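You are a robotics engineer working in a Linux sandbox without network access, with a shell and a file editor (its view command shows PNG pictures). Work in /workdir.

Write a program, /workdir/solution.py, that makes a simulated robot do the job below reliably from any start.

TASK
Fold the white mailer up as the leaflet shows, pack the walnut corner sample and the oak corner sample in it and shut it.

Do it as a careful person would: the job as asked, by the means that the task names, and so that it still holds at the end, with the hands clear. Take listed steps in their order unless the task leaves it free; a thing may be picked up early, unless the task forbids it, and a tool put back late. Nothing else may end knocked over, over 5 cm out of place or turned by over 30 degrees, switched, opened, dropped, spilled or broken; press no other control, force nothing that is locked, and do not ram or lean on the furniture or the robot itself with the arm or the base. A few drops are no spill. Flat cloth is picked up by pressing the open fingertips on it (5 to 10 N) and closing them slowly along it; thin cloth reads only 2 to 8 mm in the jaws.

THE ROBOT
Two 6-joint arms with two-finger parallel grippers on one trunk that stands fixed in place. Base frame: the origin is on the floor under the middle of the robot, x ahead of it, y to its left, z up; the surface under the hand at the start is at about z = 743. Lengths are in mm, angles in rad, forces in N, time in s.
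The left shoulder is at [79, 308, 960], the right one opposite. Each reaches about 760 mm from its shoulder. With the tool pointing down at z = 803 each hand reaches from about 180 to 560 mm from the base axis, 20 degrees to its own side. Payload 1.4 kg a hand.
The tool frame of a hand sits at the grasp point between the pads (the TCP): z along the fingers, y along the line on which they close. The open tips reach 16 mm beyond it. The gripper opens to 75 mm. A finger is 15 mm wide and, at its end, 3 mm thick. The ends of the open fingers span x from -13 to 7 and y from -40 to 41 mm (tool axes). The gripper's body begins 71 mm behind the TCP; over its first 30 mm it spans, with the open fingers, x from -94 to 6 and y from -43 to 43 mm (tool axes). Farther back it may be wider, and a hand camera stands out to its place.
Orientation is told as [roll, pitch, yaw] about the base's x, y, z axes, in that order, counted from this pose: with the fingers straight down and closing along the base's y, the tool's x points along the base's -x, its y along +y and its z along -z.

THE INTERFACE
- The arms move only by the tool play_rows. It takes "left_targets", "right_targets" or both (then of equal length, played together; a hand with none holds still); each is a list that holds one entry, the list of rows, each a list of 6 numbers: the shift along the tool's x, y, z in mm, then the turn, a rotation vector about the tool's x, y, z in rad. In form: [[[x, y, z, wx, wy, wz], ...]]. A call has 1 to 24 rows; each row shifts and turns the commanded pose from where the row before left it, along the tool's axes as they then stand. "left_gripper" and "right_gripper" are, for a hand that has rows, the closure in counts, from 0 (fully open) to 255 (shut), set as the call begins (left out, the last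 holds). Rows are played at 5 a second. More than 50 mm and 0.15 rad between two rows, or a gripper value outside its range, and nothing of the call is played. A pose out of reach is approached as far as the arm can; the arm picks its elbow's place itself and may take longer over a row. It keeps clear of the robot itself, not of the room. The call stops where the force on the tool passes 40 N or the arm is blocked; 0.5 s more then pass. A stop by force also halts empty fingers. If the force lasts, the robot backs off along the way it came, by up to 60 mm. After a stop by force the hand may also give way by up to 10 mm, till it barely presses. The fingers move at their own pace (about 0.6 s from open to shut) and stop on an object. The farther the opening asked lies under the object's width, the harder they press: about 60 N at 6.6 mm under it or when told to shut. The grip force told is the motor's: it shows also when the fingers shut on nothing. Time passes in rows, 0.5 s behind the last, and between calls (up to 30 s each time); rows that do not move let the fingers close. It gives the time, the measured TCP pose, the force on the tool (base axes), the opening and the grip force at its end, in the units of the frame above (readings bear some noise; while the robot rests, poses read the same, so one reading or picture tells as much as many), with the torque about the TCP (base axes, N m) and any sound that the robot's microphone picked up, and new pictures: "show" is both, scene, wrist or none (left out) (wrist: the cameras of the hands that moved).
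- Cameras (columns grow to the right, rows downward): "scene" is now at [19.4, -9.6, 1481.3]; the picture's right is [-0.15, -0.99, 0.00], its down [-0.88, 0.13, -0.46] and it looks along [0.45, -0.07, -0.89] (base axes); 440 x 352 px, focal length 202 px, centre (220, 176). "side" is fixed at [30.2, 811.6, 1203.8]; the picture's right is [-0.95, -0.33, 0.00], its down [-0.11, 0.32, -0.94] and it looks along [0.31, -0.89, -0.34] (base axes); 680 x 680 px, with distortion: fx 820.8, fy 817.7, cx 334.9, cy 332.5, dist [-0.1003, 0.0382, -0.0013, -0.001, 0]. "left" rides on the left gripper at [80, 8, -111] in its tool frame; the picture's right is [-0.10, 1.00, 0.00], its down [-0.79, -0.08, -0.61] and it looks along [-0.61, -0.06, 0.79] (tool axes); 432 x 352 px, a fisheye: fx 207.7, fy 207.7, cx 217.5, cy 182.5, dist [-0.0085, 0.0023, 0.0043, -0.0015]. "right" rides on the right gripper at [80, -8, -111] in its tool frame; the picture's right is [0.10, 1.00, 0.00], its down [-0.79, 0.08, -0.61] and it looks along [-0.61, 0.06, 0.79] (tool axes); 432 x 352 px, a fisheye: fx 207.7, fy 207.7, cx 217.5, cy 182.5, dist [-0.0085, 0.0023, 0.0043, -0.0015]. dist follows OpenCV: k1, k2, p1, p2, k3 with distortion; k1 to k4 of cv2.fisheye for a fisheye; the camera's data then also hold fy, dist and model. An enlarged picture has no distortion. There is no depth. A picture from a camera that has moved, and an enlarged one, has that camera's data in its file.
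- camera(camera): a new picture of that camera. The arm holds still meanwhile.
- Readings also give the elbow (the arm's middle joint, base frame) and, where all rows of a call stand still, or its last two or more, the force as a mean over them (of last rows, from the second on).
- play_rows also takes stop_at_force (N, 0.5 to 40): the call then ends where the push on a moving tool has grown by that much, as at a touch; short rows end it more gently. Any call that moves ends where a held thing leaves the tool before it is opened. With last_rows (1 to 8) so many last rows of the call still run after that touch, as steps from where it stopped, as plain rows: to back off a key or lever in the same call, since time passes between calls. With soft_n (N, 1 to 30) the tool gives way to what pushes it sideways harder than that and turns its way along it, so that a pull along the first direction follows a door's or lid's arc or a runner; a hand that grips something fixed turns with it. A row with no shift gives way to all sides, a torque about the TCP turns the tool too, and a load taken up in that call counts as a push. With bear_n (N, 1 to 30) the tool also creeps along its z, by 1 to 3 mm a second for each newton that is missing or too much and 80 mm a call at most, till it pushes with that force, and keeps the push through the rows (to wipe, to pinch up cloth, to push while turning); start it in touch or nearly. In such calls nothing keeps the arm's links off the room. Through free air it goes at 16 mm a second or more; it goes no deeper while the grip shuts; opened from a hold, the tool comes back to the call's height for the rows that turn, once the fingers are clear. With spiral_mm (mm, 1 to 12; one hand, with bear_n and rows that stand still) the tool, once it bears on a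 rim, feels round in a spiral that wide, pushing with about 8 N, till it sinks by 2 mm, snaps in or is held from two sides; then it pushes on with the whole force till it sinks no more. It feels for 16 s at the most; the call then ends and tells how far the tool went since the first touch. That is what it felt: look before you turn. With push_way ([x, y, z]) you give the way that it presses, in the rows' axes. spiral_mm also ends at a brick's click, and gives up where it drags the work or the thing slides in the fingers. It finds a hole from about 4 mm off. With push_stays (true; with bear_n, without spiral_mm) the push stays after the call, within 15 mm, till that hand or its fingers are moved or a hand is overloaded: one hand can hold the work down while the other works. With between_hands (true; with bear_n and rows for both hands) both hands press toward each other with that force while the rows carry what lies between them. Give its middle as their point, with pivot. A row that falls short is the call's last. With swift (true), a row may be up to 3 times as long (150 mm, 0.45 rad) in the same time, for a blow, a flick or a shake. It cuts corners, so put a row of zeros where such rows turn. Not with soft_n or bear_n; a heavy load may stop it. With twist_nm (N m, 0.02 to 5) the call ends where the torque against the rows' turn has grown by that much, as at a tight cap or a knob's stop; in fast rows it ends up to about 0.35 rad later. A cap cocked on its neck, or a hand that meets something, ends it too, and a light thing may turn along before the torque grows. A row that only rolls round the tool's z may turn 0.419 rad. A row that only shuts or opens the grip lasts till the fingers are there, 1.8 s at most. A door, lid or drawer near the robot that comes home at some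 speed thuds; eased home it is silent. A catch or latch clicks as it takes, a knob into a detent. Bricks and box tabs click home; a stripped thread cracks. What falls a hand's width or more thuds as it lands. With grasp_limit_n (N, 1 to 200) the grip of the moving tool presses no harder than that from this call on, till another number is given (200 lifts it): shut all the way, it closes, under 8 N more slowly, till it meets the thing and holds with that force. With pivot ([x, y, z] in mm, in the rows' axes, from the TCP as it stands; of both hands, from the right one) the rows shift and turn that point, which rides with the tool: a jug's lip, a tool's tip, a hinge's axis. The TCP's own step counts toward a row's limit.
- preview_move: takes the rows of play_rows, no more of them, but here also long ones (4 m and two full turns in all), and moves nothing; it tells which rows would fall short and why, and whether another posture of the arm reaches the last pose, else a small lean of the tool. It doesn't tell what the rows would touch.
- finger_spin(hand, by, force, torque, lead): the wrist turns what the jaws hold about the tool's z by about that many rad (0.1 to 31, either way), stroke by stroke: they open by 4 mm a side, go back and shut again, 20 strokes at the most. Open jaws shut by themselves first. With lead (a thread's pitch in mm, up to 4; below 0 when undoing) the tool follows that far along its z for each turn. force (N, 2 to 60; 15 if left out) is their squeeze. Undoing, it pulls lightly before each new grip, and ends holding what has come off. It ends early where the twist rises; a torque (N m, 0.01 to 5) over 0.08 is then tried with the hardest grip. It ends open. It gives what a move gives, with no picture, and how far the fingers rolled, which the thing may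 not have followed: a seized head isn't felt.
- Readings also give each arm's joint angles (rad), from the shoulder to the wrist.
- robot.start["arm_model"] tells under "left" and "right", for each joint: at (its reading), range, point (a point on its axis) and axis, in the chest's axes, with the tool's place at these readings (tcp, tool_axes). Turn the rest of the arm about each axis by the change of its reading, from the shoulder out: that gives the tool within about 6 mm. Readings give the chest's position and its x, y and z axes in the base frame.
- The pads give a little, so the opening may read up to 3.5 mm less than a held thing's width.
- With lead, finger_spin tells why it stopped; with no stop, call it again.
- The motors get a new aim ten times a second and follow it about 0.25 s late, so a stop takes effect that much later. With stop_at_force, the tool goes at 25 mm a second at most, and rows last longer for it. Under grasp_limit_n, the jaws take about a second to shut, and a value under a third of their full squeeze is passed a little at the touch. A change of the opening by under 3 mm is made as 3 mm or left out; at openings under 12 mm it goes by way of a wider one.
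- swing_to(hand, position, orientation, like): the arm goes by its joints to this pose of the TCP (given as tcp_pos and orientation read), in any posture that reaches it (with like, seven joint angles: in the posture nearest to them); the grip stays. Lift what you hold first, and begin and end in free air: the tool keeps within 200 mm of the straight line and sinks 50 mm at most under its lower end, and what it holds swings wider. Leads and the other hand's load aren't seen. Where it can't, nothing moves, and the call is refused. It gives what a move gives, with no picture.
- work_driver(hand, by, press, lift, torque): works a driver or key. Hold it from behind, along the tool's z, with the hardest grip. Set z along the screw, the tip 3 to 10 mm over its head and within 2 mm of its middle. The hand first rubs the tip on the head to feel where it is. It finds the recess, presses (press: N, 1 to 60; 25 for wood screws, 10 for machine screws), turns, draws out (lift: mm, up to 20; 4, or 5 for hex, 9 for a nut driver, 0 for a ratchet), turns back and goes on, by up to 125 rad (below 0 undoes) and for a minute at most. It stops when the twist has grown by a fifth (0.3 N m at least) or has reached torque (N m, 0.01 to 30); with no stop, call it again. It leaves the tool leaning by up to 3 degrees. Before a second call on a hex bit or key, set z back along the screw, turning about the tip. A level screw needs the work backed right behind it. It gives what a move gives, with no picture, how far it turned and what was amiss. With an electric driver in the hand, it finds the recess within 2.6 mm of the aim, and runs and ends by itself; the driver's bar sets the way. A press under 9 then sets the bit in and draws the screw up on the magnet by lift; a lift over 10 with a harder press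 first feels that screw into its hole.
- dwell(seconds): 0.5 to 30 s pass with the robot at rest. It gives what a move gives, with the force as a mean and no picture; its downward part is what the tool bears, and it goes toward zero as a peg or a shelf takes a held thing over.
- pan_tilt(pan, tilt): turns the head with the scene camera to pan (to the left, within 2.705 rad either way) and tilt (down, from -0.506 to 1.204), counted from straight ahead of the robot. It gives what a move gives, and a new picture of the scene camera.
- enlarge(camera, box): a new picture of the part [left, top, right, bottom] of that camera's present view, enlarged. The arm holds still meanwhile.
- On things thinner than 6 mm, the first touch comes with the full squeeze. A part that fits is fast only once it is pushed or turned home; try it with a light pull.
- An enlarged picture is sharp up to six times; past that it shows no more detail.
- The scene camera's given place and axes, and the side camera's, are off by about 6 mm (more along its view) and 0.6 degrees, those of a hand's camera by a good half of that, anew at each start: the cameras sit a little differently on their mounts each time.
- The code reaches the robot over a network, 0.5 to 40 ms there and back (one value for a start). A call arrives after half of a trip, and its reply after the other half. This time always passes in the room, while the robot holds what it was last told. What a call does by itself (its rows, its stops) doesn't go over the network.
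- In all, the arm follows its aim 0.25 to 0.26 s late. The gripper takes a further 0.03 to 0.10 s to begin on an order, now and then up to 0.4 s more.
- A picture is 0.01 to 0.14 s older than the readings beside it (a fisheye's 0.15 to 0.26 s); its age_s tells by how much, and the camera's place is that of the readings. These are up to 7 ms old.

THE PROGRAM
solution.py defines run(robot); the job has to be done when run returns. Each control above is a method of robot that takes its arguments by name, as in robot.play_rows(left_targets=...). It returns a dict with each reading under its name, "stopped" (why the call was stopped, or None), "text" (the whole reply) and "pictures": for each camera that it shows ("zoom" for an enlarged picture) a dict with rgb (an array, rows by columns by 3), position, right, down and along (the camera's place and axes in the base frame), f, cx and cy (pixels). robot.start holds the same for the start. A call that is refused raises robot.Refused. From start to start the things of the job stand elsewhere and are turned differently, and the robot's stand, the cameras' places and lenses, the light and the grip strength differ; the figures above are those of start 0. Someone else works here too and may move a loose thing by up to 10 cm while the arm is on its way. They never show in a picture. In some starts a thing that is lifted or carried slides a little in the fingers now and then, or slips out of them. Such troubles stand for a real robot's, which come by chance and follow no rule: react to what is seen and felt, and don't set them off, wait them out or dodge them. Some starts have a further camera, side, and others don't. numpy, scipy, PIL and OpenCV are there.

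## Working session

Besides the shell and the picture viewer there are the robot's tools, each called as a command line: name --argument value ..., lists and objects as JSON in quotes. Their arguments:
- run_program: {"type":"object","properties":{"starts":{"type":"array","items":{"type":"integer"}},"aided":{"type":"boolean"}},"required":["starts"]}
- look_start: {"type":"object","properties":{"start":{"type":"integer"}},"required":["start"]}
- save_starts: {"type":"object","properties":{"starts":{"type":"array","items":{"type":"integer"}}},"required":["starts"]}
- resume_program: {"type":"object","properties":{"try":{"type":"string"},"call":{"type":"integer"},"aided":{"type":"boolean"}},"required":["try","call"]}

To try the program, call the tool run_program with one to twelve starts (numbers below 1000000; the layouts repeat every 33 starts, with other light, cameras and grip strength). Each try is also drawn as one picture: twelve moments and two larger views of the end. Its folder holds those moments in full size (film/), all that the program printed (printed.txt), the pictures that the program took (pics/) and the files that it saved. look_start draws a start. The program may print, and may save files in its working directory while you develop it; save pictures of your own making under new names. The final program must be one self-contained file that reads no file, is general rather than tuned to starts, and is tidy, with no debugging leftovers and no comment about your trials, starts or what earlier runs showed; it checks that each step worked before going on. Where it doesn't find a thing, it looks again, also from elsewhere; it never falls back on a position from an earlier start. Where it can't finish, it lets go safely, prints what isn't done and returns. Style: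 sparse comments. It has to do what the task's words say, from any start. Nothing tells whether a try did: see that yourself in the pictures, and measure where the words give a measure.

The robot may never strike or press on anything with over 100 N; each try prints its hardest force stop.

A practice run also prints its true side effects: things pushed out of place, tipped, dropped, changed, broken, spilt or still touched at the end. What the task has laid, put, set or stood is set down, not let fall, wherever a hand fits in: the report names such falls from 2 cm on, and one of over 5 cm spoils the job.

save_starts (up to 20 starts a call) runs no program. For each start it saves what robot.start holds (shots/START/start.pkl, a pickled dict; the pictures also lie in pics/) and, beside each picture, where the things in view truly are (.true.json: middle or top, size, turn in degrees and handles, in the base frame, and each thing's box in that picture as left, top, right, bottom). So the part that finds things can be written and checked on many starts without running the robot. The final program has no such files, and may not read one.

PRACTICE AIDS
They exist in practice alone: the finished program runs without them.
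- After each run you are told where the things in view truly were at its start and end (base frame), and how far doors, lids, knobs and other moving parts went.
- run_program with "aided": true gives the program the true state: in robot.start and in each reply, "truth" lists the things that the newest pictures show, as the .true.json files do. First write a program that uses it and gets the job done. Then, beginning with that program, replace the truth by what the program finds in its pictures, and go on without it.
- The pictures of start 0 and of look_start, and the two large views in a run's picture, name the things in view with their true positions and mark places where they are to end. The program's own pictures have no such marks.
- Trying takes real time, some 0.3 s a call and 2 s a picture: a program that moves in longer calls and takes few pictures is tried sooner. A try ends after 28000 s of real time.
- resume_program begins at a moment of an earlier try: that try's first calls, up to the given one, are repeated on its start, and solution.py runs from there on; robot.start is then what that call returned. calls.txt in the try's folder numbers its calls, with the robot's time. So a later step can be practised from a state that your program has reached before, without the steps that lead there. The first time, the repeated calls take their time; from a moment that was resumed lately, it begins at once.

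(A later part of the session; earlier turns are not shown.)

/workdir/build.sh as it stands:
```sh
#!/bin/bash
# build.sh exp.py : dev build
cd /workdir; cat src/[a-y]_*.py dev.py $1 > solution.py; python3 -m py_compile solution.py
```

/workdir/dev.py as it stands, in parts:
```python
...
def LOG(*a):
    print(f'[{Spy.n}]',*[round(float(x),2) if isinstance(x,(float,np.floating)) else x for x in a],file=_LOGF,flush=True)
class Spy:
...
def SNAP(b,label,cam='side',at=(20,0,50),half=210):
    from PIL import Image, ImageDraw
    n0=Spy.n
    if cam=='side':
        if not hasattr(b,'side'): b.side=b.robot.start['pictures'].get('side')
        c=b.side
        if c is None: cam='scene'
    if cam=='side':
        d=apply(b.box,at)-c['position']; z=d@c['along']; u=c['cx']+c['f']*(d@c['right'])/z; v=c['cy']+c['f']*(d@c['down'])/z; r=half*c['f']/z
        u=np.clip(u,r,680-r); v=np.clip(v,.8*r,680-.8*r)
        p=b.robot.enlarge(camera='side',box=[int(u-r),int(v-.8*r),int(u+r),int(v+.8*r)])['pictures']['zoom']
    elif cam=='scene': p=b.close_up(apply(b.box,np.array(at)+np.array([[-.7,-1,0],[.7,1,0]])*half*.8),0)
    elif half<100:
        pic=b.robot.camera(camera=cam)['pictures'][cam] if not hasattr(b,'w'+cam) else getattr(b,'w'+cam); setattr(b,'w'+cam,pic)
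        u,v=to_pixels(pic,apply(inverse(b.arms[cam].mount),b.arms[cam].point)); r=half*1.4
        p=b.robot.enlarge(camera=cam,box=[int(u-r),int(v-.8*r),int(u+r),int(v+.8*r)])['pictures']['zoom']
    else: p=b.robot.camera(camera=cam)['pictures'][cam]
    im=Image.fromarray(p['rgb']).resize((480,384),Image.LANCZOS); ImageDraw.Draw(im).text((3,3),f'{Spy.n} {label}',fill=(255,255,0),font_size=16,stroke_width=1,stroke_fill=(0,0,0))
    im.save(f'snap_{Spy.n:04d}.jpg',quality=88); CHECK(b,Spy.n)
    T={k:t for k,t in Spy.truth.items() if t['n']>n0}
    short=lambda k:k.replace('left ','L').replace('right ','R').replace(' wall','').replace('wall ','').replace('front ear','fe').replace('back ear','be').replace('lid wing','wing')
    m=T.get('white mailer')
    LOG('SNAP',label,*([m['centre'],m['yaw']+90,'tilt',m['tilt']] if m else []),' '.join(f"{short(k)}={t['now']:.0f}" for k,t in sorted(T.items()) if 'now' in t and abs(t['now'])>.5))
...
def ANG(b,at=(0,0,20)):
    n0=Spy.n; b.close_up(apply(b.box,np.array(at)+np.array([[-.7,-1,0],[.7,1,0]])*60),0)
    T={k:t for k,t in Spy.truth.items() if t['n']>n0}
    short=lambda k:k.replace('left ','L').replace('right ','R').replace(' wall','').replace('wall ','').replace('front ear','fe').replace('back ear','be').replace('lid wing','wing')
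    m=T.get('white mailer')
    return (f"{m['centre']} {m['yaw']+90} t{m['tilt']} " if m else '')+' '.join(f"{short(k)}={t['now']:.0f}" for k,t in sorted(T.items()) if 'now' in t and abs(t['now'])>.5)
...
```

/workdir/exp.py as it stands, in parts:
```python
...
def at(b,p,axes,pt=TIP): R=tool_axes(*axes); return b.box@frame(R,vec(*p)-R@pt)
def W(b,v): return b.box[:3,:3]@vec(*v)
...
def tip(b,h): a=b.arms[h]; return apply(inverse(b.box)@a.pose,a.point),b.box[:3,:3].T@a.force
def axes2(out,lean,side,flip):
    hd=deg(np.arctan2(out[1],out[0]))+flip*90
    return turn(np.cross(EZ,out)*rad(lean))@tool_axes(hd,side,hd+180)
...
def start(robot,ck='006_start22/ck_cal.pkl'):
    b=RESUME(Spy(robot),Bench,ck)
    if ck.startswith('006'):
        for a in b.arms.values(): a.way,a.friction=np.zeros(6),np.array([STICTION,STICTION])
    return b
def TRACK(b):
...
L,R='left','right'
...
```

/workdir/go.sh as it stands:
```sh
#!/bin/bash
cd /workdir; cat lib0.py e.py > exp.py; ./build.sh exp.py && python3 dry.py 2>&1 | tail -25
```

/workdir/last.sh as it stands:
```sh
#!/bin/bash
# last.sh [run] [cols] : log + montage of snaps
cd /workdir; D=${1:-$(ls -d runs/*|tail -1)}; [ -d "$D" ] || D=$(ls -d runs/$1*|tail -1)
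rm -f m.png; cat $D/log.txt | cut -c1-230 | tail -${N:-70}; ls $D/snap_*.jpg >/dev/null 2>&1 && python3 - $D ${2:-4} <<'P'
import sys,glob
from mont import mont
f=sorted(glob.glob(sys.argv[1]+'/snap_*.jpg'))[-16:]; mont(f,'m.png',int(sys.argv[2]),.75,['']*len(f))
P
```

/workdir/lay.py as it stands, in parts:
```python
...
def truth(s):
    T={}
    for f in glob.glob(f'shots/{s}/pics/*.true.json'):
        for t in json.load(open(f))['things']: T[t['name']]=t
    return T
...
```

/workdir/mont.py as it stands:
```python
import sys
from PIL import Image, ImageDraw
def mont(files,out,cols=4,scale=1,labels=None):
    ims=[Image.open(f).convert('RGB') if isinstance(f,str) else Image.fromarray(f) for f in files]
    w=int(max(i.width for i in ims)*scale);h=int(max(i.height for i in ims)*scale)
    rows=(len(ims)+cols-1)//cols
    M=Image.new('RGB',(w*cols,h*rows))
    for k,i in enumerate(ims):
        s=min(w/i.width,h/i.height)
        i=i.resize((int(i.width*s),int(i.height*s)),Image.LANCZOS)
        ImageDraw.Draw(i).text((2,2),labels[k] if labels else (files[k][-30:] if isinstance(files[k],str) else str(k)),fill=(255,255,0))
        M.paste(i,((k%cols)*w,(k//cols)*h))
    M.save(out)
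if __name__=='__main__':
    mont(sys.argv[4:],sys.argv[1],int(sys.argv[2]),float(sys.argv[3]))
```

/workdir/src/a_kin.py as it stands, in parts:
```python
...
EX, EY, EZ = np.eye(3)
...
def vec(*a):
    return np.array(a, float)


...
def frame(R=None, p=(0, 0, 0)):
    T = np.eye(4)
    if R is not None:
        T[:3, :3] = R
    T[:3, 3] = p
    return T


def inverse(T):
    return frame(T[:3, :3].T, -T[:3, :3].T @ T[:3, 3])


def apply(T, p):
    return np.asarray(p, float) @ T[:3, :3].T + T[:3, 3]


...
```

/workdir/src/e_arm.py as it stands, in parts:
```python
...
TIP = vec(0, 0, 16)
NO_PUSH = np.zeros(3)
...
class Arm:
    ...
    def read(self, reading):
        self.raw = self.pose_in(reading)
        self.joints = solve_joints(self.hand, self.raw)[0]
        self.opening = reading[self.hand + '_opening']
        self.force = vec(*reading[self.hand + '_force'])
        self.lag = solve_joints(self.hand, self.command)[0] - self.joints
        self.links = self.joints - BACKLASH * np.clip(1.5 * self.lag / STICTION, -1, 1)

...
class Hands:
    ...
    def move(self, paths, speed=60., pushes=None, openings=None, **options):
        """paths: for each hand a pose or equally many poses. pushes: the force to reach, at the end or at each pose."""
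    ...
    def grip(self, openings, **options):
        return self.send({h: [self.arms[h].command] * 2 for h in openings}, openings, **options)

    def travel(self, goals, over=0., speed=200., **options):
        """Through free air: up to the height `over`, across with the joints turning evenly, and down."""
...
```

resume_program --try "048_start22" --call 414 --aided true

```text
start 22: the program crashed; ended at 635 s after 29 calls; force stops 0; side effects: sample mailer is still touched; sample mailer left side is still touched; sample mailer left inner is still touched; sample mailer right dust is still touched; picture: runs/049_start22/film.png
truly, at the start (base frame, mm): white mailer middle [394.0, 32.0, 758.0], turned -81.0 degrees; walnut corner sample middle [514.0, 326.0, 766.0], turned -88.0 degrees; white mailer inside top [398.0, 32.0, 759.0], turned -81.0 degrees; oak corner sample middle [520.0, -260.0, 766.0], turned -50.0 degrees; white mailer left front ear middle [277.0, 150.0, 758.0], turned to -0.0 degrees (shut 90.0, open 0.0); white mailer left outer wall middle [372.0, 170.0, 758.0], turned to 0.0 degrees (shut 90.0, open 0.0); white mailer left wall top middle [366.0, 204.0, 758.0], turned to -0.0 degrees (shut 90.0, open 0.0); white mailer left inner wall middle [361.0, 238.0, 758.0], turned to -0.0 degrees (shut 90.0, open 0.0); white mailer front wall middle [297.0, 16.0, 758.0], turned to 0.0 degrees (shut 90.0, open 0.0); white mailer left back ear middle [468.0, 180.0, 758.0], turned to 0.0 degrees (shut 90.0, open 0.0); white mailer back wall middle [491.0, 47.0, 758.0], turned to 0.0 degrees (shut 90.0, open 0.0); white mailer right front ear middle [320.0, -117.0, 758.0], turned to -0.0 degrees (shut 90.0, open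 0.0); white mailer left lid wing middle [568.0, 182.0, 758.0], turned to 0.0 degrees (shut 90.0, open 0.0); white mailer right outer wall middle [416.0, -106.0, 758.0], turned to 0.0 degrees (shut 90.0, open 0.0); white mailer lid middle [586.0, 63.0, 758.0], turned to -0.0 degrees (shut 90.0, open 0.0); packing work board middle [523.0, -49.0, 752.0], turned -81.0 degrees
truly, at the end (base frame, mm): white mailer middle [426.0, -34.0, 759.0], turned -78.0 degrees; walnut corner sample middle [514.0, 326.0, 766.0], turned -88.0 degrees; white mailer inside top [430.0, -33.0, 760.0], turned -78.0 degrees; oak corner sample middle [549.0, -295.0, 766.0], turned -50.0 degrees; white mailer left front ear middle [369.0, 61.0, 789.0], turned to 89.9 degrees (shut 90.0, open 0.0); white mailer left outer wall middle [403.0, 72.0, 791.0], turned to 90.4 degrees (shut 90.0, open 0.0); white mailer left inner wall middle [405.0, 66.0, 795.0], turned to 119.3 degrees (shut 90.0, open 0.0); white mailer left wall top middle [404.0, 68.0, 824.0], turned to 60.4 degrees (shut 90.0, open 0.0); white mailer left back ear middle [439.0, 76.0, 789.0], turned to 89.9 degrees (shut 90.0, open 0.0); white mailer right back ear middle [487.0, -139.0, 787.0], turned to 68.4 degrees (shut 90.0, open 0.0); white mailer back wall middle [490.0, -20.0, 791.0], turned to 91.3 degrees (shut 90.0, open 0.0); white mailer front wall middle [361.0, -47.0, 790.0], turned to 91.3 degrees (shut 90.0, open 0.0); white mailer right front ear middle [399.0, -175.0, 788.0], turned to 20.5 degrees (shut 90.0, open 0.0); white mailer lid middle [494.0, -20.0, 887.0], turned to -4.8 degrees (shut 90.0, open 0.0); white mailer right outer wall middle [455.0, -170.0, 758.0], turned to 0.5 degrees (shut 90.0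, open 0.0); white mailer right lid wing middle [530.0, -133.0, 886.0], turned to -29.7 degrees (shut 90.0, open 0.0)
truly, parts that move: white mailer left front ear turns from 90 (shut) to 0 (open) degrees: -0 at the start, -0 to 90 on the way, 89.9 at the end; white mailer left outer wall turns from 90 (shut) to 0 (open) degrees: 0 at the start, 0 to 90.5 on the way, 90.4 at the end; white mailer left wall top turns from 90 (shut) to 0 (open) degrees: -0 at the start, -0 to 60.4 on the way, 60.4 at the end; white mailer left inner wall turns from 90 (shut) to 0 (open) degrees: -0 at the start, -0 to 123.7 on the way, 119.3 at the end; white mailer front wall turns from 90 (shut) to 0 (open) degrees: 0 at the start, 0 to 91.4 on the way, 91.3 at the end; white mailer left back ear turns from 90 (shut) to 0 (open) degrees: 0 at the start, 0 to 90 on the way, 89.9 at the end; white mailer back wall turns from 90 (shut) to 0 (open) degrees: 0 at the start, 0 to 91.4 on the way, 91.3 at the end; white mailer right front ear turns from 90 (shut) to 0 (open) degrees: -0 at the start, -0 to 37.6 on the way, 20.5 at the end
Traceback (most recent call last):
  File "solution.py", line 1060, in run
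    SNAP(b,'r',R,half=70); SNAP(b,'r',R,half=25)
    ~~~~^^^^^^^^^^^^^^^^^
  File "solution.py", line 743, in SNAP
    p=b.robot.enlarge(camera=cam,box=[int(u-r),int(v-.8*r),int(u+r),int(v+.8*r)])['pictures']['zoom']
      ~~~~~~~~~~~~~~~^^^^^^^^^^^^^^^^^^^^^^^^^^^^^^^^^^^^^^^^^^^^^^^^^^^^^^^^^^^^
  File "solution.py", line 709, in g
    Spy.n+=1; r=f(**a); s.note(r)
                ~^^^^^
Refused: -8 is not a number from 0 to 352
```

```bash
cd /workdir && ./last.sh "" 3
```

```text
[424] full 8.7 51.6 [-16.3 113.8  13.6] [ 1.5 -0.4  0.8] [410.0, -42.0, 760.0] 6.0 t1 [90.5, 56.8, 122.7]
[426] push 9.1 51.8 [-17.  116.    7.2] [-7.8  3.3 19.1] [410.0, -42.0, 758.0] 6.0 t0 [90.5, 58.0, 121.5]
[428] 20 9.1 22.3 [-17.1 116.    7.1] [-5.7  1.3 18.6] [410.0, -42.0, 758.0] 6.0 t0 [90.4, 58.8, 120.7]
[430] 14 9.5 15.8 [-16.9 116.2   7. ] [-7.8  2.2 18.3] [410.0, -42.0, 758.0] 6.0 t0 [90.4, 59.6, 120.0]
[432] 10 9.9 11.5 [-16.5 116.1   5.4] [-5.2 -0.2 17.7] [410.0, -42.0, 758.0] 6.0 t0 [90.4, 60.1, 119.5]
[434] 7 10.3 6.5 [-15.6 115.9   1.5] [-5.   0.5 14.5] [410.0, -42.0, 758.0] 6.0 t0 [90.4, 60.3, 119.3]
[440] SNAP free [413.0, -41.0, 759.0] 7.0 tilt 0 back=91 front=91 Lbe=90 Lfe=90 Linner=120 Louter=90 Ltop=60 Rbe=68 Rfe=20 Rwing=-1
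```

View /workdir/m.png

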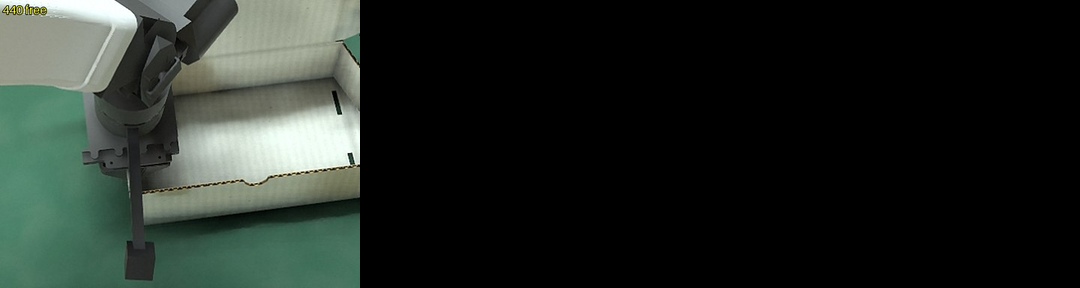

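```bash
cd /workdir && python3 - <<'P'
s=open('dev.py').read()
s=s.replace("r=half*1.4\n","r=half*1.4; u=np.clip(u,r,432-r); v=np.clip(v,.8*r,352-.8*r)\n")
open('dev.py','w').write(s)
P
cat > e.py <<'P'
def run(robot):
    b=start(robot,'049_start22/ck_440.pkl'); TRACK(b); a=b.arms[R]
    b.move({R:at(b,(-10,-230,130),(-60,30,-90))},150)
    b.travel({R:at(b,(-10,-200,110),(90,30,-90))},over=b.table+130); b.move({R:at(b,(-10,0,70),(90,40,-90))},100)
    for x in (35,-35):
        a.point=apply(inverse(a.pose)@b.box,(x,102,5)); SNAP(b,'r',R,half=60); SNAP(b,'r',R,half=18)
P
./go.sh
```

```text
TIGHT ['run:1052'] right joint 84 slab 215 board 161 gap 6 [  0.  24.  97.  61.  30. -94.] [ -10. -200.  110.]
dry ok
```

resume_program --try "049_start22" --call 440 --aided true

```text
start 22: the program crashed; ended at 644 s after 5 calls; force stops 0; side effects: sample mailer is still touched; sample mailer left side is still touched; sample mailer left inner is still touched; sample mailer flap is still touched; picture: runs/050_start22/film.png
truly, at the start (base frame, mm): white mailer middle [394.0, 32.0, 758.0], turned -81.0 degrees; walnut corner sample middle [514.0, 326.0, 766.0], turned -88.0 degrees; white mailer inside top [398.0, 32.0, 759.0], turned -81.0 degrees; oak corner sample middle [520.0, -260.0, 766.0], turned -50.0 degrees; white mailer left front ear middle [277.0, 150.0, 758.0], turned to -0.0 degrees (shut 90.0, open 0.0); white mailer left outer wall middle [372.0, 170.0, 758.0], turned to 0.0 degrees (shut 90.0, open 0.0); white mailer left wall top middle [366.0, 204.0, 758.0], turned to -0.0 degrees (shut 90.0, open 0.0); white mailer left inner wall middle [361.0, 238.0, 758.0], turned to -0.0 degrees (shut 90.0, open 0.0);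 white mailer front wall middle [297.0, 16.0, 758.0], turned to 0.0 degrees (shut 90.0, open 0.0); white mailer left back ear middle [468.0, 180.0, 758.0], turned to 0.0 degrees (shut 90.0, open 0.0); white mailer back wall middle [491.0, 47.0, 758.0], turned to 0.0 degrees (shut 90.0, open 0.0); white mailer right front ear middle [320.0, -117.0, 758.0], turned to -0.0 degrees (shut 90.0, open 0.0); white mailer left lid wing middle [568.0, 182.0, 758.0], turned to 0.0 degrees (shut 90.0, open 0.0); white mailer right outer wall middle [416.0, -106.0, 758.0], turned to 0.0 degrees (shut 90.0, open 0.0); white mailer lid middle [586.0, 63.0, 758.0], turned to -0.0 degrees (shut 90.0, open 0.0); packing work board middle [523.0, -49.0, 752.0], turned -81.0 degrees
truly, at the end (base frame, mm): white mailer middle [414.0, -38.0, 759.0], turned -81.0 degrees; walnut corner sample middle [514.0, 326.0, 766.0], turned -88.0 degrees; white mailer inside top [418.0, -37.0, 760.0], turned -81.0 degrees; oak corner sample middle [543.0, -289.0, 766.0], turned -43.0 degrees; white mailer left front ear middle [362.0, 60.0, 789.0], turned to 89.9 degrees (shut 90.0, open 0.0); white mailer left outer wall middle [397.0, 69.0, 791.0], turned to 90.4 degrees (shut 90.0, open 0.0); white mailer left inner wall middle [398.0, 63.0, 794.0], turned to 119.3 degrees (shut 90.0, open 0.0); white mailer left wall top middle [398.0, 66.0, 824.0], turned to 60.4 degrees (shut 90.0, open 0.0); white mailer left back ear middle [433.0, 72.0, 788.0], turned to 89.9 degrees (shut 90.0, open 0.0); white mailer lid middle [479.0, -27.0, 886.0], turned to -0.3 degrees (shut 90.0, open 0.0); white mailer front wall middle [349.0, -48.0, 791.0], turned to 91.3 degrees (shut 90.0, open 0.0); white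 mailer back wall middle [479.0, -27.0, 790.0], turned to 91.3 degrees (shut 90.0, open 0.0); white mailer right back ear middle [470.0, -146.0, 788.0], turned to 68.4 degrees (shut 90.0, open 0.0); white mailer right lid wing middle [498.0, -146.0, 887.0], turned to -1.3 degrees (shut 90.0, open 0.0); white mailer right front ear middle [380.0, -178.0, 790.0], turned to 20.3 degrees (shut 90.0, open 0.0); white mailer right outer wall middle [436.0, -176.0, 759.0], turned to 0.3 degrees (shut 90.0, open 0.0)
truly, parts that move: white mailer left front ear turns from 90 (shut) to 0 (open) degrees: -0 at the start, -0 to 90 on the way, 89.9 at the end; white mailer left outer wall turns from 90 (shut) to 0 (open) degrees: 0 at the start, 0 to 90.5 on the way, 90.4 at the end; white mailer left wall top turns from 90 (shut) to 0 (open) degrees: -0 at the start, -0 to 60.4 on the way, 60.4 at the end; white mailer left inner wall turns from 90 (shut) to 0 (open) degrees: -0 at the start, -0 to 123.2 on the way, 119.3 at the end; white mailer front wall turns from 90 (shut) to 0 (open) degrees: 0 at the start, 0 to 91.3 on the way, 91.3 at the end; white mailer left back ear turns from 90 (shut) to 0 (open) degrees: 0 at the start, 0 to 90 on the way, 89.9 at the end; white mailer back wall turns from 90 (shut) to 0 (open) degrees: 0 at the start, 0 to 91.4 on the way, 91.3 at the end; white mailer right front ear turns from 90 (shut) to 0 (open) degrees: -0 at the start, -0 to 34.2 on the way, 20.3 at the end
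Traceback (most recent call last):
  File "solution.py", line 1052, in run
    b.travel({R:at(b,(-10,-200,110),(90,30,-90))},over=b.table+130); b.move({R:at(b,(-10,0,70),(90,40,-90))},100)
                                                                     ~~~~~~^^^^^^^^^^^^^^^^^^^^^^^^^^^^^^^^^^^^^^
  File "solution.py", line 568, in move
    return self.send(poses, openings, **options)
           ~~~~~~~~~^^^^^^^^^^^^^^^^^^^^^^^^^^^^
  File "solution.py", line 541, in send
    raise Trouble('a move was cut short')
<run_path>.Trouble: a move was cut short
```

```bash
cd /workdir && ./last.sh "" 2; python3 mont.py m.png 2 1.2 $(ls -d runs/*|tail -1)/snap*.jpg
```

```text
[445] TEXT right hand out of reach, approached as far as the arm can: row 11 (row 11: the arm would meet the other arm; short by 18.0 mm and 0.017 rad)
[445] TEXT the right forearm leant on something, up to 7 NTraceback (most recent call last):
  File "/workdir/mont.py", line 15, in <module>
    mont(sys.argv[4:],sys.argv[1],int(sys.argv[2]),float(sys.argv[3]))
    ~~~~^^^^^^^^^^^^^^^^^^^^^^^^^^^^^^^^^^^^^^^^^^^^^^^^^^^^^^^^^^^^^^
  File "/workdir/mont.py", line 4, in mont
    ims=[Image.open(f).convert('RGB') if isinstance(f,str) else Image.fromarray(f) for f in files]
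         ~~~~~~~~~~^^^
    fp = builtins.open(filename, "rb")
FileNotFoundError: [Errno 2] No such file or directory: 'runs/050_start22/snap*.jpg'
```

View /workdir/m.png

```text
The path /workdir/m.png does not exist. Please provide a valid path.
```

```bash
cd /workdir && sed -i 's/(-10,0,70),(90,40,-90)/(-25,-40,70),(90,40,-100)/' e.py && ./go.sh
```

```text
dry ok
```

resume_program --try "049_start22" --call 440 --aided true

```text
start 22: the program ran to its end; ended at 643 s after 10 calls; force stops 0; side effects: sample mailer is still touched; sample mailer left side is still touched; sample mailer left inner is still touched; picture: runs/051_start22/film.png
truly, at the start (base frame, mm): white mailer middle [394.0, 32.0, 758.0], turned -81.0 degrees; walnut corner sample middle [514.0, 326.0, 766.0], turned -88.0 degrees; white mailer inside top [398.0, 32.0, 759.0], turned -81.0 degrees; oak corner sample middle [520.0, -260.0, 766.0], turned -50.0 degrees; white mailer left front ear middle [277.0, 150.0, 758.0], turned to -0.0 degrees (shut 90.0, open 0.0); white mailer left outer wall middle [372.0, 170.0, 758.0], turned to 0.0 degrees (shut 90.0, open 0.0); white mailer left wall top middle [366.0, 204.0, 758.0], turned to -0.0 degrees (shut 90.0, open 0.0); white mailer left inner wall middle [361.0, 238.0, 758.0], turned to -0.0 degrees (shut 90.0, open 0.0); white mailer front wall middle [297.0, 16.0, 758.0], turned to 0.0 degrees (shut 90.0, open 0.0); white mailer left back ear middle [468.0, 180.0, 758.0], turned to 0.0 degrees (shut 90.0, open 0.0); white mailer back wall middle [491.0, 47.0, 758.0], turned to 0.0 degrees (shut 90.0, open 0.0); white mailer right front ear middle [320.0, -117.0, 758.0], turned to -0.0 degrees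 (shut 90.0, open 0.0); white mailer left lid wing middle [568.0, 182.0, 758.0], turned to 0.0 degrees (shut 90.0, open 0.0); white mailer right outer wall middle [416.0, -106.0, 758.0], turned to 0.0 degrees (shut 90.0, open 0.0); white mailer lid middle [586.0, 63.0, 758.0], turned to -0.0 degrees (shut 90.0, open 0.0); packing work board middle [523.0, -49.0, 752.0], turned -81.0 degrees
truly, at the end (base frame, mm): white mailer middle [413.0, -41.0, 759.0], turned -82.0 degrees; walnut corner sample middle [514.0, 326.0, 766.0], turned -88.0 degrees; white mailer inside top [417.0, -41.0, 760.0], turned -82.0 degrees; oak corner sample middle [542.0, -289.0, 766.0], turned -42.0 degrees; white mailer left front ear middle [364.0, 58.0, 789.0], turned to 89.9 degrees (shut 90.0, open 0.0); white mailer left outer wall middle [399.0, 65.0, 791.0], turned to 90.4 degrees (shut 90.0, open 0.0); white mailer left inner wall middle [400.0, 59.0, 795.0], turned to 119.7 degrees (shut 90.0, open 0.0); white mailer left wall top middle [400.0, 62.0, 824.0], turned to 59.9 degrees (shut 90.0, open 0.0); white mailer left back ear middle [435.0, 67.0, 789.0], turned to 89.9 degrees (shut 90.0, open 0.0); white mailer front wall middle [348.0, -50.0, 790.0], turned to 91.3 degrees (shut 90.0, open 0.0); white mailer right front ear middle [376.0, -181.0, 788.0], turned to 20.2 degrees (shut 90.0, open 0.0); white mailer right back ear middle [466.0, -152.0, 787.0], turned to 68.4 degrees (shut 90.0, open 0.0); white mailer lid middle [477.0, -34.0, 887.0], turned to -0.8 degrees (shut 90.0, open 0.0); white mailer back wall middle [478.0, -33.0, 790.0], turned to 91.3 degrees (shut 90.0, open 0.0); white mailer right lid wing middle [494.0, -154.0, 887.0], turned to -1.3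 degrees (shut 90.0, open 0.0); white mailer right outer wall middle [431.0, -180.0, 758.0], turned to 0.5 degrees (shut 90.0, open 0.0)
truly, parts that move: white mailer left front ear turns from 90 (shut) to 0 (open) degrees: -0 at the start, -0 to 89.9 on the way, 89.9 at the end; white mailer left outer wall turns from 90 (shut) to 0 (open) degrees: 0 at the start, 0 to 90.4 on the way, 90.4 at the end; white mailer left wall top turns from 90 (shut) to 0 (open) degrees: -0 at the start, -0 to 60 on the way, 59.9 at the end; white mailer left inner wall turns from 90 (shut) to 0 (open) degrees: -0 at the start, -0 to 119.7 on the way, 119.7 at the end; white mailer front wall turns from 90 (shut) to 0 (open) degrees: 0 at the start, 0 to 91.3 on the way, 91.3 at the end; white mailer left back ear turns from 90 (shut) to 0 (open) degrees: 0 at the start, 0 to 89.9 on the way, 89.9 at the end; white mailer back wall turns from 90 (shut) to 0 (open) degrees: 0 at the start, 0 to 91.4 on the way, 91.3 at the end; white mailer right front ear turns from 90 (shut) to 0 (open) degrees: -0 at the start, -0 to 20.2 on the way, 20.2 at the end
```

```bash
cd /workdir && ./last.sh "" 2; python3 mont.py m.png 2 1.2 $(ls -d runs/*|tail -1)/snap*.jpg
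```

```text
[447] SNAP r [413.0, -41.0, 759.0] 8.0 tilt 0 back=91 front=91 Lbe=90 Lfe=90 Linner=120 Louter=90 Ltop=60 lid=-1 Rbe=68 Rfe=20 Rwing=-1
[448] SNAP r [413.0, -41.0, 759.0] 8.0 tilt 0 back=91 front=91 Lbe=90 Lfe=90 Linner=120 Louter=90 Ltop=60 lid=-1 Rbe=68 Rfe=20 Rwing=-1
[449] SNAP r [413.0, -41.0, 759.0] 8.0 tilt 0 back=91 front=91 Lbe=90 Lfe=90 Linner=120 Louter=90 Ltop=60 lid=-1 Rbe=68 Rfe=20 Rwing=-1
[450] SNAP r [413.0, -41.0, 759.0] 8.0 tilt 0 back=91 front=91 Lbe=90 Lfe=90 Linner=120 Louter=90 Ltop=60 lid=-1 Rbe=68 Rfe=20 Rwing=-1
```

View /workdir/m.png

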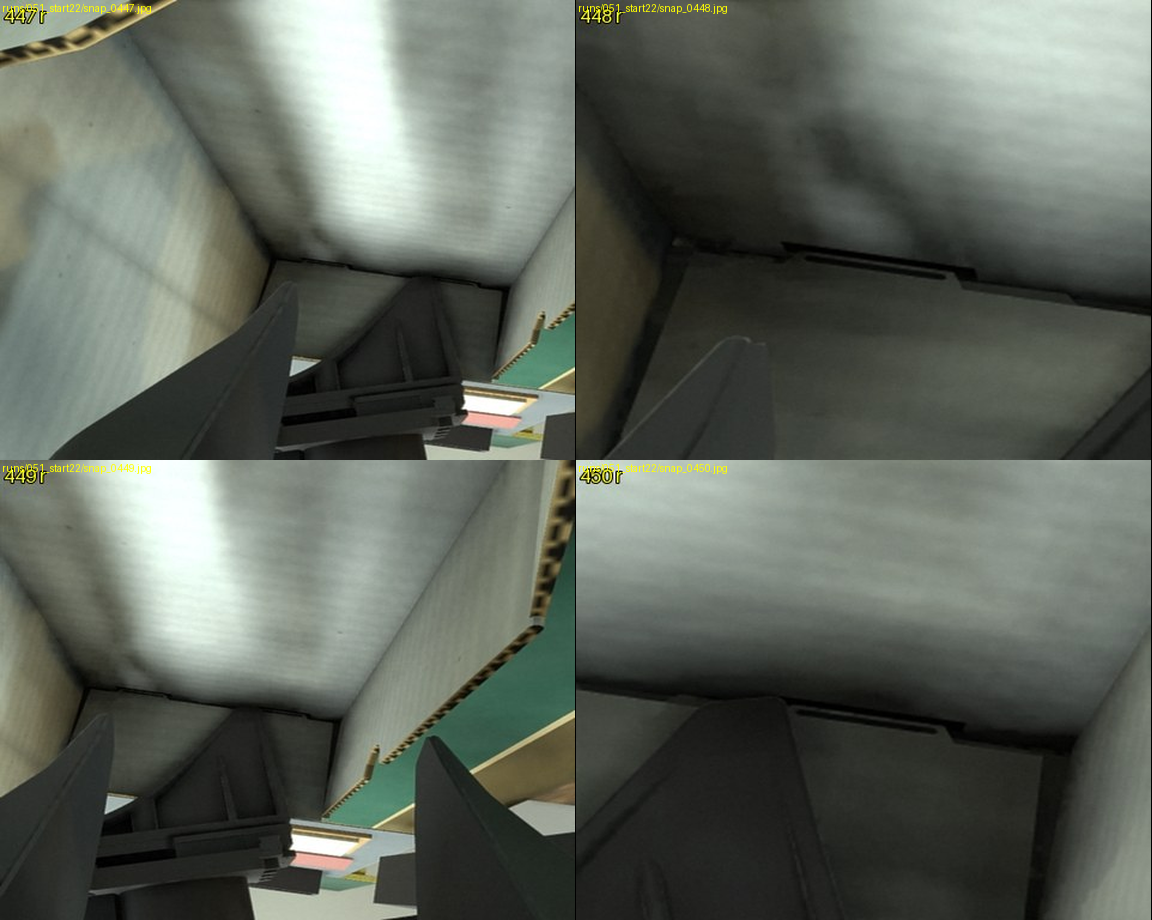

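```bash
cd /workdir
cat > e.py <<'P'
def run(robot):
    b=start(robot,'048_start22/ck_414.pkl'); TRACK(b); h=L; s=1
    S=lambda t:LOG(t,a.opening,r['left_grasp_force'],*tip(b,L),ANG(b,(0,100,50))[:28],[Spy.truth.get(k,{}).get('now') for k in ('left outer wall','left wall top','left inner wall')])
    a=b.arms[L]
    def P(y,z,lean,pt): R=axes2(EY,lean,20,-s); return b.box@frame(R,vec(-15,s*y,z)-R@pt)
    A=lambda op:vec(0,s*op/2,16); B=lambda op:vec(0,-s*op/2,16)
    r=b.move({h:P(110,24,10,A(40))},30,openings={h:40},pushes={h:NO_PUSH})
    a.point=B(40); r=b.move({h:[P(110,36,40,A(40)),P(100,72,72,B(40))]},30); S('over')
    for f in (8,16,24):
        r=b.move({h:P(100,64,72,B(40))},30,pushes={h:W(b,(0,-2,-f))}); S(f)
    r=b.move({h:P(96,70,66,B(40))},20,pushes={h:NO_PUSH}); S('off')
    for z,lean,op,f in ((34,45,44,0),(24,20,40,0),(20,6,24,3),(18,0,14,5)):
        T=P(110,z,lean,A(op)); a.point=TIP
        r=b.move({h:T},30,openings={h:op},pushes={h:f*T[:3,2]}); S(op)
    r=b.grip({h:0},grasp_limit_n=8); S('squeeze')
    r=b.move({},pushes={h:20*T[:3,2]}); S('push')
    r=b.grip({h:0},grasp_limit_n=200); S('full')
    b.move({},pushes={h:NO_PUSH}); r=b.grip({h:40}); S('open'); SNAP(b,'free','scene',at=(0,60,30),half=130)
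P
./go.sh
```

```text
dry ok
```

resume_program --try "048_start22" --call 414 --aided true

```text
start 22: the program crashed; ended at 640 s after 26 calls; force stops 1, the hardest at 58 N; side effects: sample mailer is still touched; sample mailer left side is still touched; sample mailer left inner is still touched; sample mailer right front ear is still touched; sample mailer right back ear is still touched; picture: runs/052_start22/film.png
truly, at the start (base frame, mm): white mailer middle [394.0, 32.0, 758.0], turned -81.0 degrees; walnut corner sample middle [514.0, 326.0, 766.0], turned -88.0 degrees; white mailer inside top [398.0, 32.0, 759.0], turned -81.0 degrees; oak corner sample middle [520.0, -260.0, 766.0], turned -50.0 degrees; white mailer left front ear middle [277.0, 150.0, 758.0], turned to -0.0 degrees (shut 90.0, open 0.0); white mailer left outer wall middle [372.0, 170.0, 758.0], turned to 0.0 degrees (shut 90.0, open 0.0); white mailer left wall top middle [366.0, 204.0, 758.0], turned to -0.0 degrees (shut 90.0, open 0.0); white mailer left inner wall middle [361.0, 238.0, 758.0], turned to -0.0 degrees (shut 90.0, open 0.0); white mailer front wall middle [297.0, 16.0, 758.0], turned to 0.0 degrees (shut 90.0, open 0.0); white mailer left back ear middle [468.0, 180.0, 758.0], turned to 0.0 degrees (shut 90.0, open 0.0); white mailer back wall middle [491.0, 47.0, 758.0], turned to 0.0 degrees (shut 90.0, open 0.0); white mailer right front ear middle [320.0, -117.0, 758.0], turned to -0.0 degrees (shut 90.0, open 0.0); white mailer left lid wing middle [568.0, 182.0, 758.0], turned to 0.0 degrees (shut 90.0, open 0.0); white mailer right outer wall middle [416.0, -106.0, 758.0], turned to 0.0 degrees (shut 90.0, open 0.0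); white mailer lid middle [586.0, 63.0, 758.0], turned to -0.0 degrees (shut 90.0, open 0.0); packing work board middle [523.0, -49.0, 752.0], turned -81.0 degrees
truly, at the end (base frame, mm): white mailer middle [410.0, -43.0, 758.0], turned -83.0 degrees; walnut corner sample middle [514.0, 326.0, 766.0], turned -88.0 degrees; white mailer inside top [414.0, -42.0, 759.0], turned -83.0 degrees; oak corner sample middle [540.0, -287.0, 766.0], turned -42.0 degrees; white mailer left front ear middle [362.0, 57.0, 787.0], turned to 90.0 degrees (shut 90.0, open 0.0); white mailer left outer wall middle [398.0, 65.0, 790.0], turned to 90.5 degrees (shut 90.0, open 0.0); white mailer left inner wall middle [398.0, 59.0, 794.0], turned to 124.5 degrees (shut 90.0, open 0.0); white mailer left wall top middle [398.0, 61.0, 823.0], turned to 54.8 degrees (shut 90.0, open 0.0); white mailer right front ear middle [376.0, -177.0, 788.0], turned to 34.5 degrees (shut 90.0, open 0.0); white mailer left back ear middle [434.0, 66.0, 788.0], turned to 90.0 degrees (shut 90.0, open 0.0); white mailer right back ear middle [462.0, -154.0, 788.0], turned to 67.1 degrees (shut 90.0, open 0.0); white mailer right outer wall middle [426.0, -182.0, 758.0], turned to 0.7 degrees (shut 90.0, open 0.0); white mailer right wall top middle [430.0, -216.0, 759.0], turned to 0.1 degrees (shut 90.0, open 0.0); white mailer right lid wing middle [495.0, -154.0, 887.0], turned to -1.3 degrees (shut 90.0, open 0.0); white mailer right inner wall middle [434.0, -251.0, 759.0], turned to 0.2 degrees (shut 90.0, open 0.0); white mailer front wall middle [345.0, -50.0, 789.0], turned to 91.4 degrees (shut 90.0, open 0.0)
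truly, parts that move: white mailer left front ear turns from 90 (shut) to 0 (open) degrees: -0 at the start, -0 to 90 on the way, 90 at the end; white mailer left outer wall turns from 90 (shut) to 0 (open) degrees: 0 at the start, 0 to 90.5 on the way, 90.5 at the end; white mailer left wall top turns from 90 (shut) to 0 (open) degrees: -0 at the start, -0 to 54.8 on the way, 54.8 at the end; white mailer left inner wall turns from 90 (shut) to 0 (open) degrees: -0 at the start, -0 to 124.5 on the way, 124.5 at the end; white mailer front wall turns from 90 (shut) to 0 (open) degrees: 0 at the start, 0 to 91.5 on the way, 91.4 at the end; white mailer left back ear turns from 90 (shut) to 0 (open) degrees: 0 at the start, 0 to 90 on the way, 90 at the end; white mailer back wall turns from 90 (shut) to 0 (open) degrees: 0 at the start, 0 to 0 on the way, 0 at the end; white mailer right front ear turns from 90 (shut) to 0 (open) degrees: -0 at the start, -0 to 34.5 on the way, 34.5 at the end
Traceback (most recent call last):
  File "solution.py", line 1065, in run
    r=b.grip({h:0},grasp_limit_n=200); S('full')
  File "solution.py", line 586, in grip
    return self.send({h: [self.arms[h].command] * 2 for h in openings}, openings, **options)
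           ~~~~~~~~~^^^^^^^^^^^^^^^^^^^^^^^^^^^^^^^^^^^^^^^^^^^^^^^^^^^^^^^^^^^^^^^^^^^^^^^^
  File "solution.py", line 541, in send
    raise Trouble('a move was cut short')
<run_path>.Trouble: a move was cut short
```

```bash
cd /workdir && ./last.sh
```

```text
[419] over 41.0 5.9 [-19.8 104.5  62.8] [0.5 2.  5.6] [409.0, -43.0, 758.0] 7.0 t0 [76.9, 33.7, 87.3]
[421] 8 41.4 7.8 [-20.  105.6  61.7] [-2.8  7.2 15.5] [409.0, -43.0, 758.0] 7.0 t0 [76.2, 33.2, 87.3]
[423] 16 41.4 8.2 [-21.  105.6  59.6] [-0.7  6.6 20.9] [409.0, -43.0, 758.0] 7.0 t0 [76.1, 33.2, 87.3]
[425] 24 47.5 10.4 [-23.4 106.6  54.5] [-2.1  3.9 24. ] [409.0, -43.0, 758.0] 7.0 t0 [75.8, 40.1, 80.0]
[427] off 42.9 7.5 [-20.4  99.7  60.9] [-0.2  3.2  0.4] [410.0, -43.0, 758.0] 7.0 t0 [76.4, 31.1, 89.6]
[429] 44 42.9 0.1 [-15.   99.7  46.8] [ 0.8  3.8 -5.7] [410.0, -43.0, 760.0] 7.0 t1 [81.1, 35.4, 87.6]
[431] 40 39.9 2.8 [-15.3  94.2  33.3] [-4.3  7.7  6.4] [410.0, -43.0, 758.0] 7.0 t0 [85.0, 32.4, 102.7]
[433] 24 40.3 7.5 [-15.   93.   31.1] [-6.   7.4  9.7] [410.0, -43.0, 758.0] 7.0 t0 [85.7, 31.4, 106.3]
[435] 14 40.7 9.0 [-14.6  93.   29.5] [-5.   6.5 11.4] [410.0, -43.0, 758.0] 7.0 t0 [86.2, 30.4, 109.1]
[437] squeeze 40.7 8.2 [-15.2  92.6  29.3] [-5.3  5.9 11.8] [410.0, -43.0, 758.0] 7.0 t0 [86.3, 31.5, 108.5]
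[439] push 40.7 10.1 [-13.4  93.6  22.7] [-6.6  3.5 22.1] [410.0, -43.0, 758.0] 7.0 t0 [87.1, 28.1, 115.0]
[440] STOPPED stopped in row 2 (left hand): the force on the tool passed its limit at 58 N (the readings are from after the stop); the commanded pose is now the measured one
[440] TEXT stopped in row 2 (left hand): the force on the tool passed its limit at 58 N (the readings are from after the stop); the commanded pose is now the measured one
```

```bash
cd /workdir && ls runs/031_start22 | head -20; for r in 021 024 028 029 030 031 032 033 034; do f=$(ls runs/${r}*/solution.py runs/${r}*/*.py 2>/dev/null | head -1); [ -n "$f" ] && echo "== $r" && sed -n '/^def run(robot)/,$p' $f | cut -c1-260; done
```

```text
calls.txt
ck_up.pkl
film
film.png
log.txt
pics
printed.txt
snap_0248.jpg
snap_0250.jpg
snap_0252.jpg
snap_0254.jpg
snap_0256.jpg
snap_0258.jpg
snap_0260.jpg
snap_0269.jpg
solution.py
== 021
def run(robot):
    b=start(robot); TRACK(b)
    drag(b,R,flat_pose(400,0,b.box[2,3],0)); b.rest(R); TRACK(b); CHECK(b,'std')
    for y,to in ((122,22),(131,42),(131,48)):
        pry(b,L,'back',(126.5,y),-1,side=0,N=24,G=14,steps=(),to=to); TRACK(b)
    b.rest(L); TRACK(b); CHECK(b,'pried')
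    hold(b,R,-10,-75,(90,40,-90))
    ax=(10,57,100); t0=vec(6,0,16); pt=vec(6,0,-10); b.arms[L].point=pt
    P=lambda t:at(b,where(b,'left wing',(195,150,-np.interp(t,(0,60),(7,2))),back=t,lid=0,**{'left wing':0}),ax,pt)
    b.travel({L:at(b,(195,165,10),ax,t0)},over=b.table+100,openings={L:0}); b.settle(L)
    b.move({L:[at(b,(195,163,1),ax,t0),at(b,(195,138,1),ax,t0)]},25); SNAP(b,'in',at=(150,100,30),half=150)
    for t in (25,50,80,108):
        b.move({L:[P(t-10),P(t)]},60); LOG(t,*tip(b,L)); SNAP(b,str(t),at=(80,0,80))
    b.move({L:[P(t) for t in (90,70,50,35)]},100); SNAP(b,'rest',at=(80,0,80))
    letgo(b,R); TRACK(b); hold(b,R,0,-205,(90,25,-90),op=70,over=50)
    for t in (70,100,130,150,165):
        b.move({L:[P(t-10),P(t)]},60); LOG(t,*tip(b,L)); SNAP(b,str(t),at=(20,0,60))
    b.move({L:[P(t) for t in (145,125,105,85,65,55)]},100); SNAP(b,'rest',at=(80,0,80))
    letgo(b,L,(0,70,0)); letgo(b,R); b.rest(); TRACK(b); CHECK(b,'back')
== 024
def run(robot):
    b=start(robot,'021_start22/ck_pried.pkl'); TRACK(b)
    hold(b,R,-10,-200,(90,25,-90),op=70,over=50)
    t0=vec(6,0,16); b.arms[L].point=t0
    def P(t):
        I=lambda a,c:np.interp(t,a,c)
        ax=(I((60,90,140),(5,-12,-5)),I((12,40,60,90,150),(57,80,80,66,56)),I((60,90,140),(95,78,85)))
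        p=where(b,'back',(I((45,100),(185,119)),I((12,40),(125,84)),I((12,40,80),(-22,-14,-3))),back=t,lid=0)
        return at(b,p,ax,t0)
    b.travel({L:at(b,(195,165,10),(5,57,95),t0)},over=b.table+100,openings={L:0}); b.settle(L)
    b.move({L:[at(b,(195,163,1),(5,57,95),t0),P(12)]},25)
    S=lambda t:SNAP(b,str(t),at=(50,0,70))
    f=sweep(b,L,P,(12,40,60,80,100,120,140,155,170),cap=14,log=S,again=2)
    b.move({L:[P(t) for t in (145,125,105,85,65,55)]},100,pushes={L:NO_PUSH}); S('rest')
    letgo(b,L,(0,90,0)); letgo(b,R); b.rest(); TRACK(b); S('end'); CHECK(b,'back')
== 028
def run(robot):
    b=start(robot); TRACK(b)
    for side,G,N,sp in ((0,8,18,35),(0,12,22,35),(0,18,28,35),(20,8,18,35),(20,12,22,35),(20,18,28,35),(20,12,22,90),(-10,12,22,35)):
        pry(b,L,'front',(-129.7,50),1,side=side,to=12,G=G,N=N,speed=sp,over=30,gap=3,shut=64,snap=1); TRACK(b)
== 029
def run(robot):
    b=start(robot,'024_start22/ck_back.pkl'); TRACK(b); b.angles['back']=58
    S=lambda t:SNAP(b,str(t),at=(0,40,50))
    N='left inner'
    pry(b,L,N,(-20,240),-1,N=18,G=10,to=42); TRACK(b)
    G=scoop(b,L,N,(-20,200),90,-1,55); S('pinch')
    box=flat_pose(425,-10,b.box[2,3],10)
    b.move({L:[on(b,N,G,left_inner=75),on(b,N,G,box,left_inner=75)]},40); b.box=box; b.settle(L); S('drag')
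    b.move({L:on(b,N,G,left_inner=50)}); b.grip({L:40}); b.move({L:back(b.arms[L].goal,60)},60); TRACK(b)
    for k in range(2):
        pry(b,L,'front',(-129.7,50),1,N=22,G=14,side=20,to=30); TRACK(b)
    S('front'); CHECK(b,'front')
    G=scoop(b,L,'front',(-88,45),155,1,60); S('pinch')
    for t in (90,115,130):
        b.move({L:[on(b,'front',G,front=t-d) for d in (10,0)]},60,pushes={L:-2.5*EZ}); S(t); LOG(*tip(b,L),b.miss(L),b.arms[L].opening,touch(b,L,b.arms[L].pose,front=t))
    b.move({L:[on(b,'front',G,front=t) for t in (110,90,70)]},60,pushes={L:NO_PUSH})
    b.grip({L:35}); b.move({L:back(b.arms[L].goal,60)},60); b.rest(L); S('end'); TRACK(b); CHECK(b,'up')
== 030
def run(robot):
    b=start(robot,'024_start22/ck_back.pkl'); TRACK(b); b.angles['back']=58
    S=lambda t:SNAP(b,str(t),at=(0,40,50))
    N='left inner'
    pry(b,L,N,(-20,240),-1,N=18,G=10,to=42); TRACK(b)
    G=scoop(b,L,N,(5,200),90,-1,55); S('pinch')
    box=flat_pose(425,-10,b.box[2,3],10)
    b.move({L:[on(b,N,G,left_inner=75),on(b,N,G,box,left_inner=75)]},40); b.box=box; b.settle(L); S('drag')
    b.move({L:on(b,N,G,left_inner=50)}); b.grip({L:40}); b.move({L:back(b.arms[L].goal,60)},60); TRACK(b)
    for k in range(2):
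        pry(b,L,'front',(-129.7,50),1,N=22,G=14,side=20,to=30); TRACK(b)
    S('front'); CHECK(b,'front')
    G=scoop(b,L,'front',(-88,45),155,1,60); S('pinch')
    for t in (90,115,130):
        b.move({L:[on(b,'front',G,front=t-d) for d in (10,0)]},60,pushes={L:-2.5*EZ}); S(t); LOG(*tip(b,L),b.miss(L),b.arms[L].opening,touch(b,L,b.arms[L].pose,front=t))
    b.move({L:[on(b,'front',G,front=t) for t in (110,90,70)]},60,pushes={L:NO_PUSH})
    b.grip({L:35}); b.move({L:back(b.arms[L].goal,60)},60); b.rest(L); S('end'); TRACK(b); CHECK(b,'up')
== 031
def run(robot):
    b=start(robot,'030_start22/ck_front.pkl'); TRACK(b)
    S=lambda t:SNAP(b,str(t),at=(-30,40,50),half=160)
    b.rest(L); hold(b,R,30,-50,(100,45,-100),over=150,F=22)
    overfold(b,L,'front',(-129.7,62),1,18,b.angles['front'],S)
    letgo(b,R); b.rest(); S('end'); TRACK(b); CHECK(b,'up')
== 032
def run(robot):
    b=start(robot,'031_start22/ck_up.pkl'); TRACK(b); b.angles['back']=54
    S=lambda t:SNAP(b,str(t),'scene',at=(0,40,50),half=200)
    hold(b,R,-10,-205,(90,25,-90),op=70,over=120)
    back_over(b,54,S); letgo(b,R,(0,0,100)); b.rest(); TRACK(b); S('rest'); CHECK(b,'back')
    if DRY: b.angles['back']=77
    holder(b,R)
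    for w in ('back','front'): ear(b,L,w,S)
    b.rest(L); S('ears'); TRACK(b); CHECK(b,'ears')
== 033
def run(robot):
    b=start(robot,'032_start22/ck_back.pkl'); TRACK(b); t0=56
    S=lambda t:LOG(t,TRUE(b,(60,0,30)))
    S('start')
    hold(b,R,-10,-205,(90,25,-90),op=70,over=120)
    pt=vec(6,0,16); b.arms[L].point=pt
    def P(t,y=84,d=0):
        I=lambda a,c:np.interp(t,a,c)
        return at(b,where(b,'back',(172,y,-3-d),back=t),(I((50,90),(0,-5)),I((50,130),(78,70)),I((50,90),(90,85))),pt)
    F=lambda t:W(b,vec(-np.sin(rad(t)),0,np.cos(rad(t)))*min(moment(211,t),3*max(0,t-t0))/105)
    b.travel({L:P(t0,180,25)},over=b.table+120,openings={L:0}); b.move({L:P(t0,84,25)},80)
    for wait in (.5,30):
        run_path(b,L,P,F,(t0,70,85,100,115,130,138,146)); b.robot.dwell(seconds=wait); SNAP(b,'peak')
        run_path(b,L,P,F,(130,115,100,90),30); S(90)
        for t in (80,72,64,56,48): b.move({L:P(t)},15,pushes={L:NO_PUSH}); S(t)
        for k in range(2): b.robot.dwell(seconds=30); S('wait')
== 034
def run(robot):
    b=start(robot,'032_start22/ck_back.pkl'); TRACK(b); b.angles['back']=56
    S=lambda t:SNAP(b,str(t),'scene',at=(0,70,50),half=170)
    hold(b,R,-10,-205,(90,25,-90),op=70,over=120)
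    back_over(b,56,lambda t:0); letgo(b,R,(0,0,100)); b.rest(); TRACK(b); S('rest')
    if DRY: b.angles['back']=77
    holder(b,R,-5,55)
    for w in ('back','front'): ear(b,L,w,lambda t:LOG(ANG(b)),145)
    b.rest(L); TRACK(b); S('ears')
    roll(b,L,S)
```

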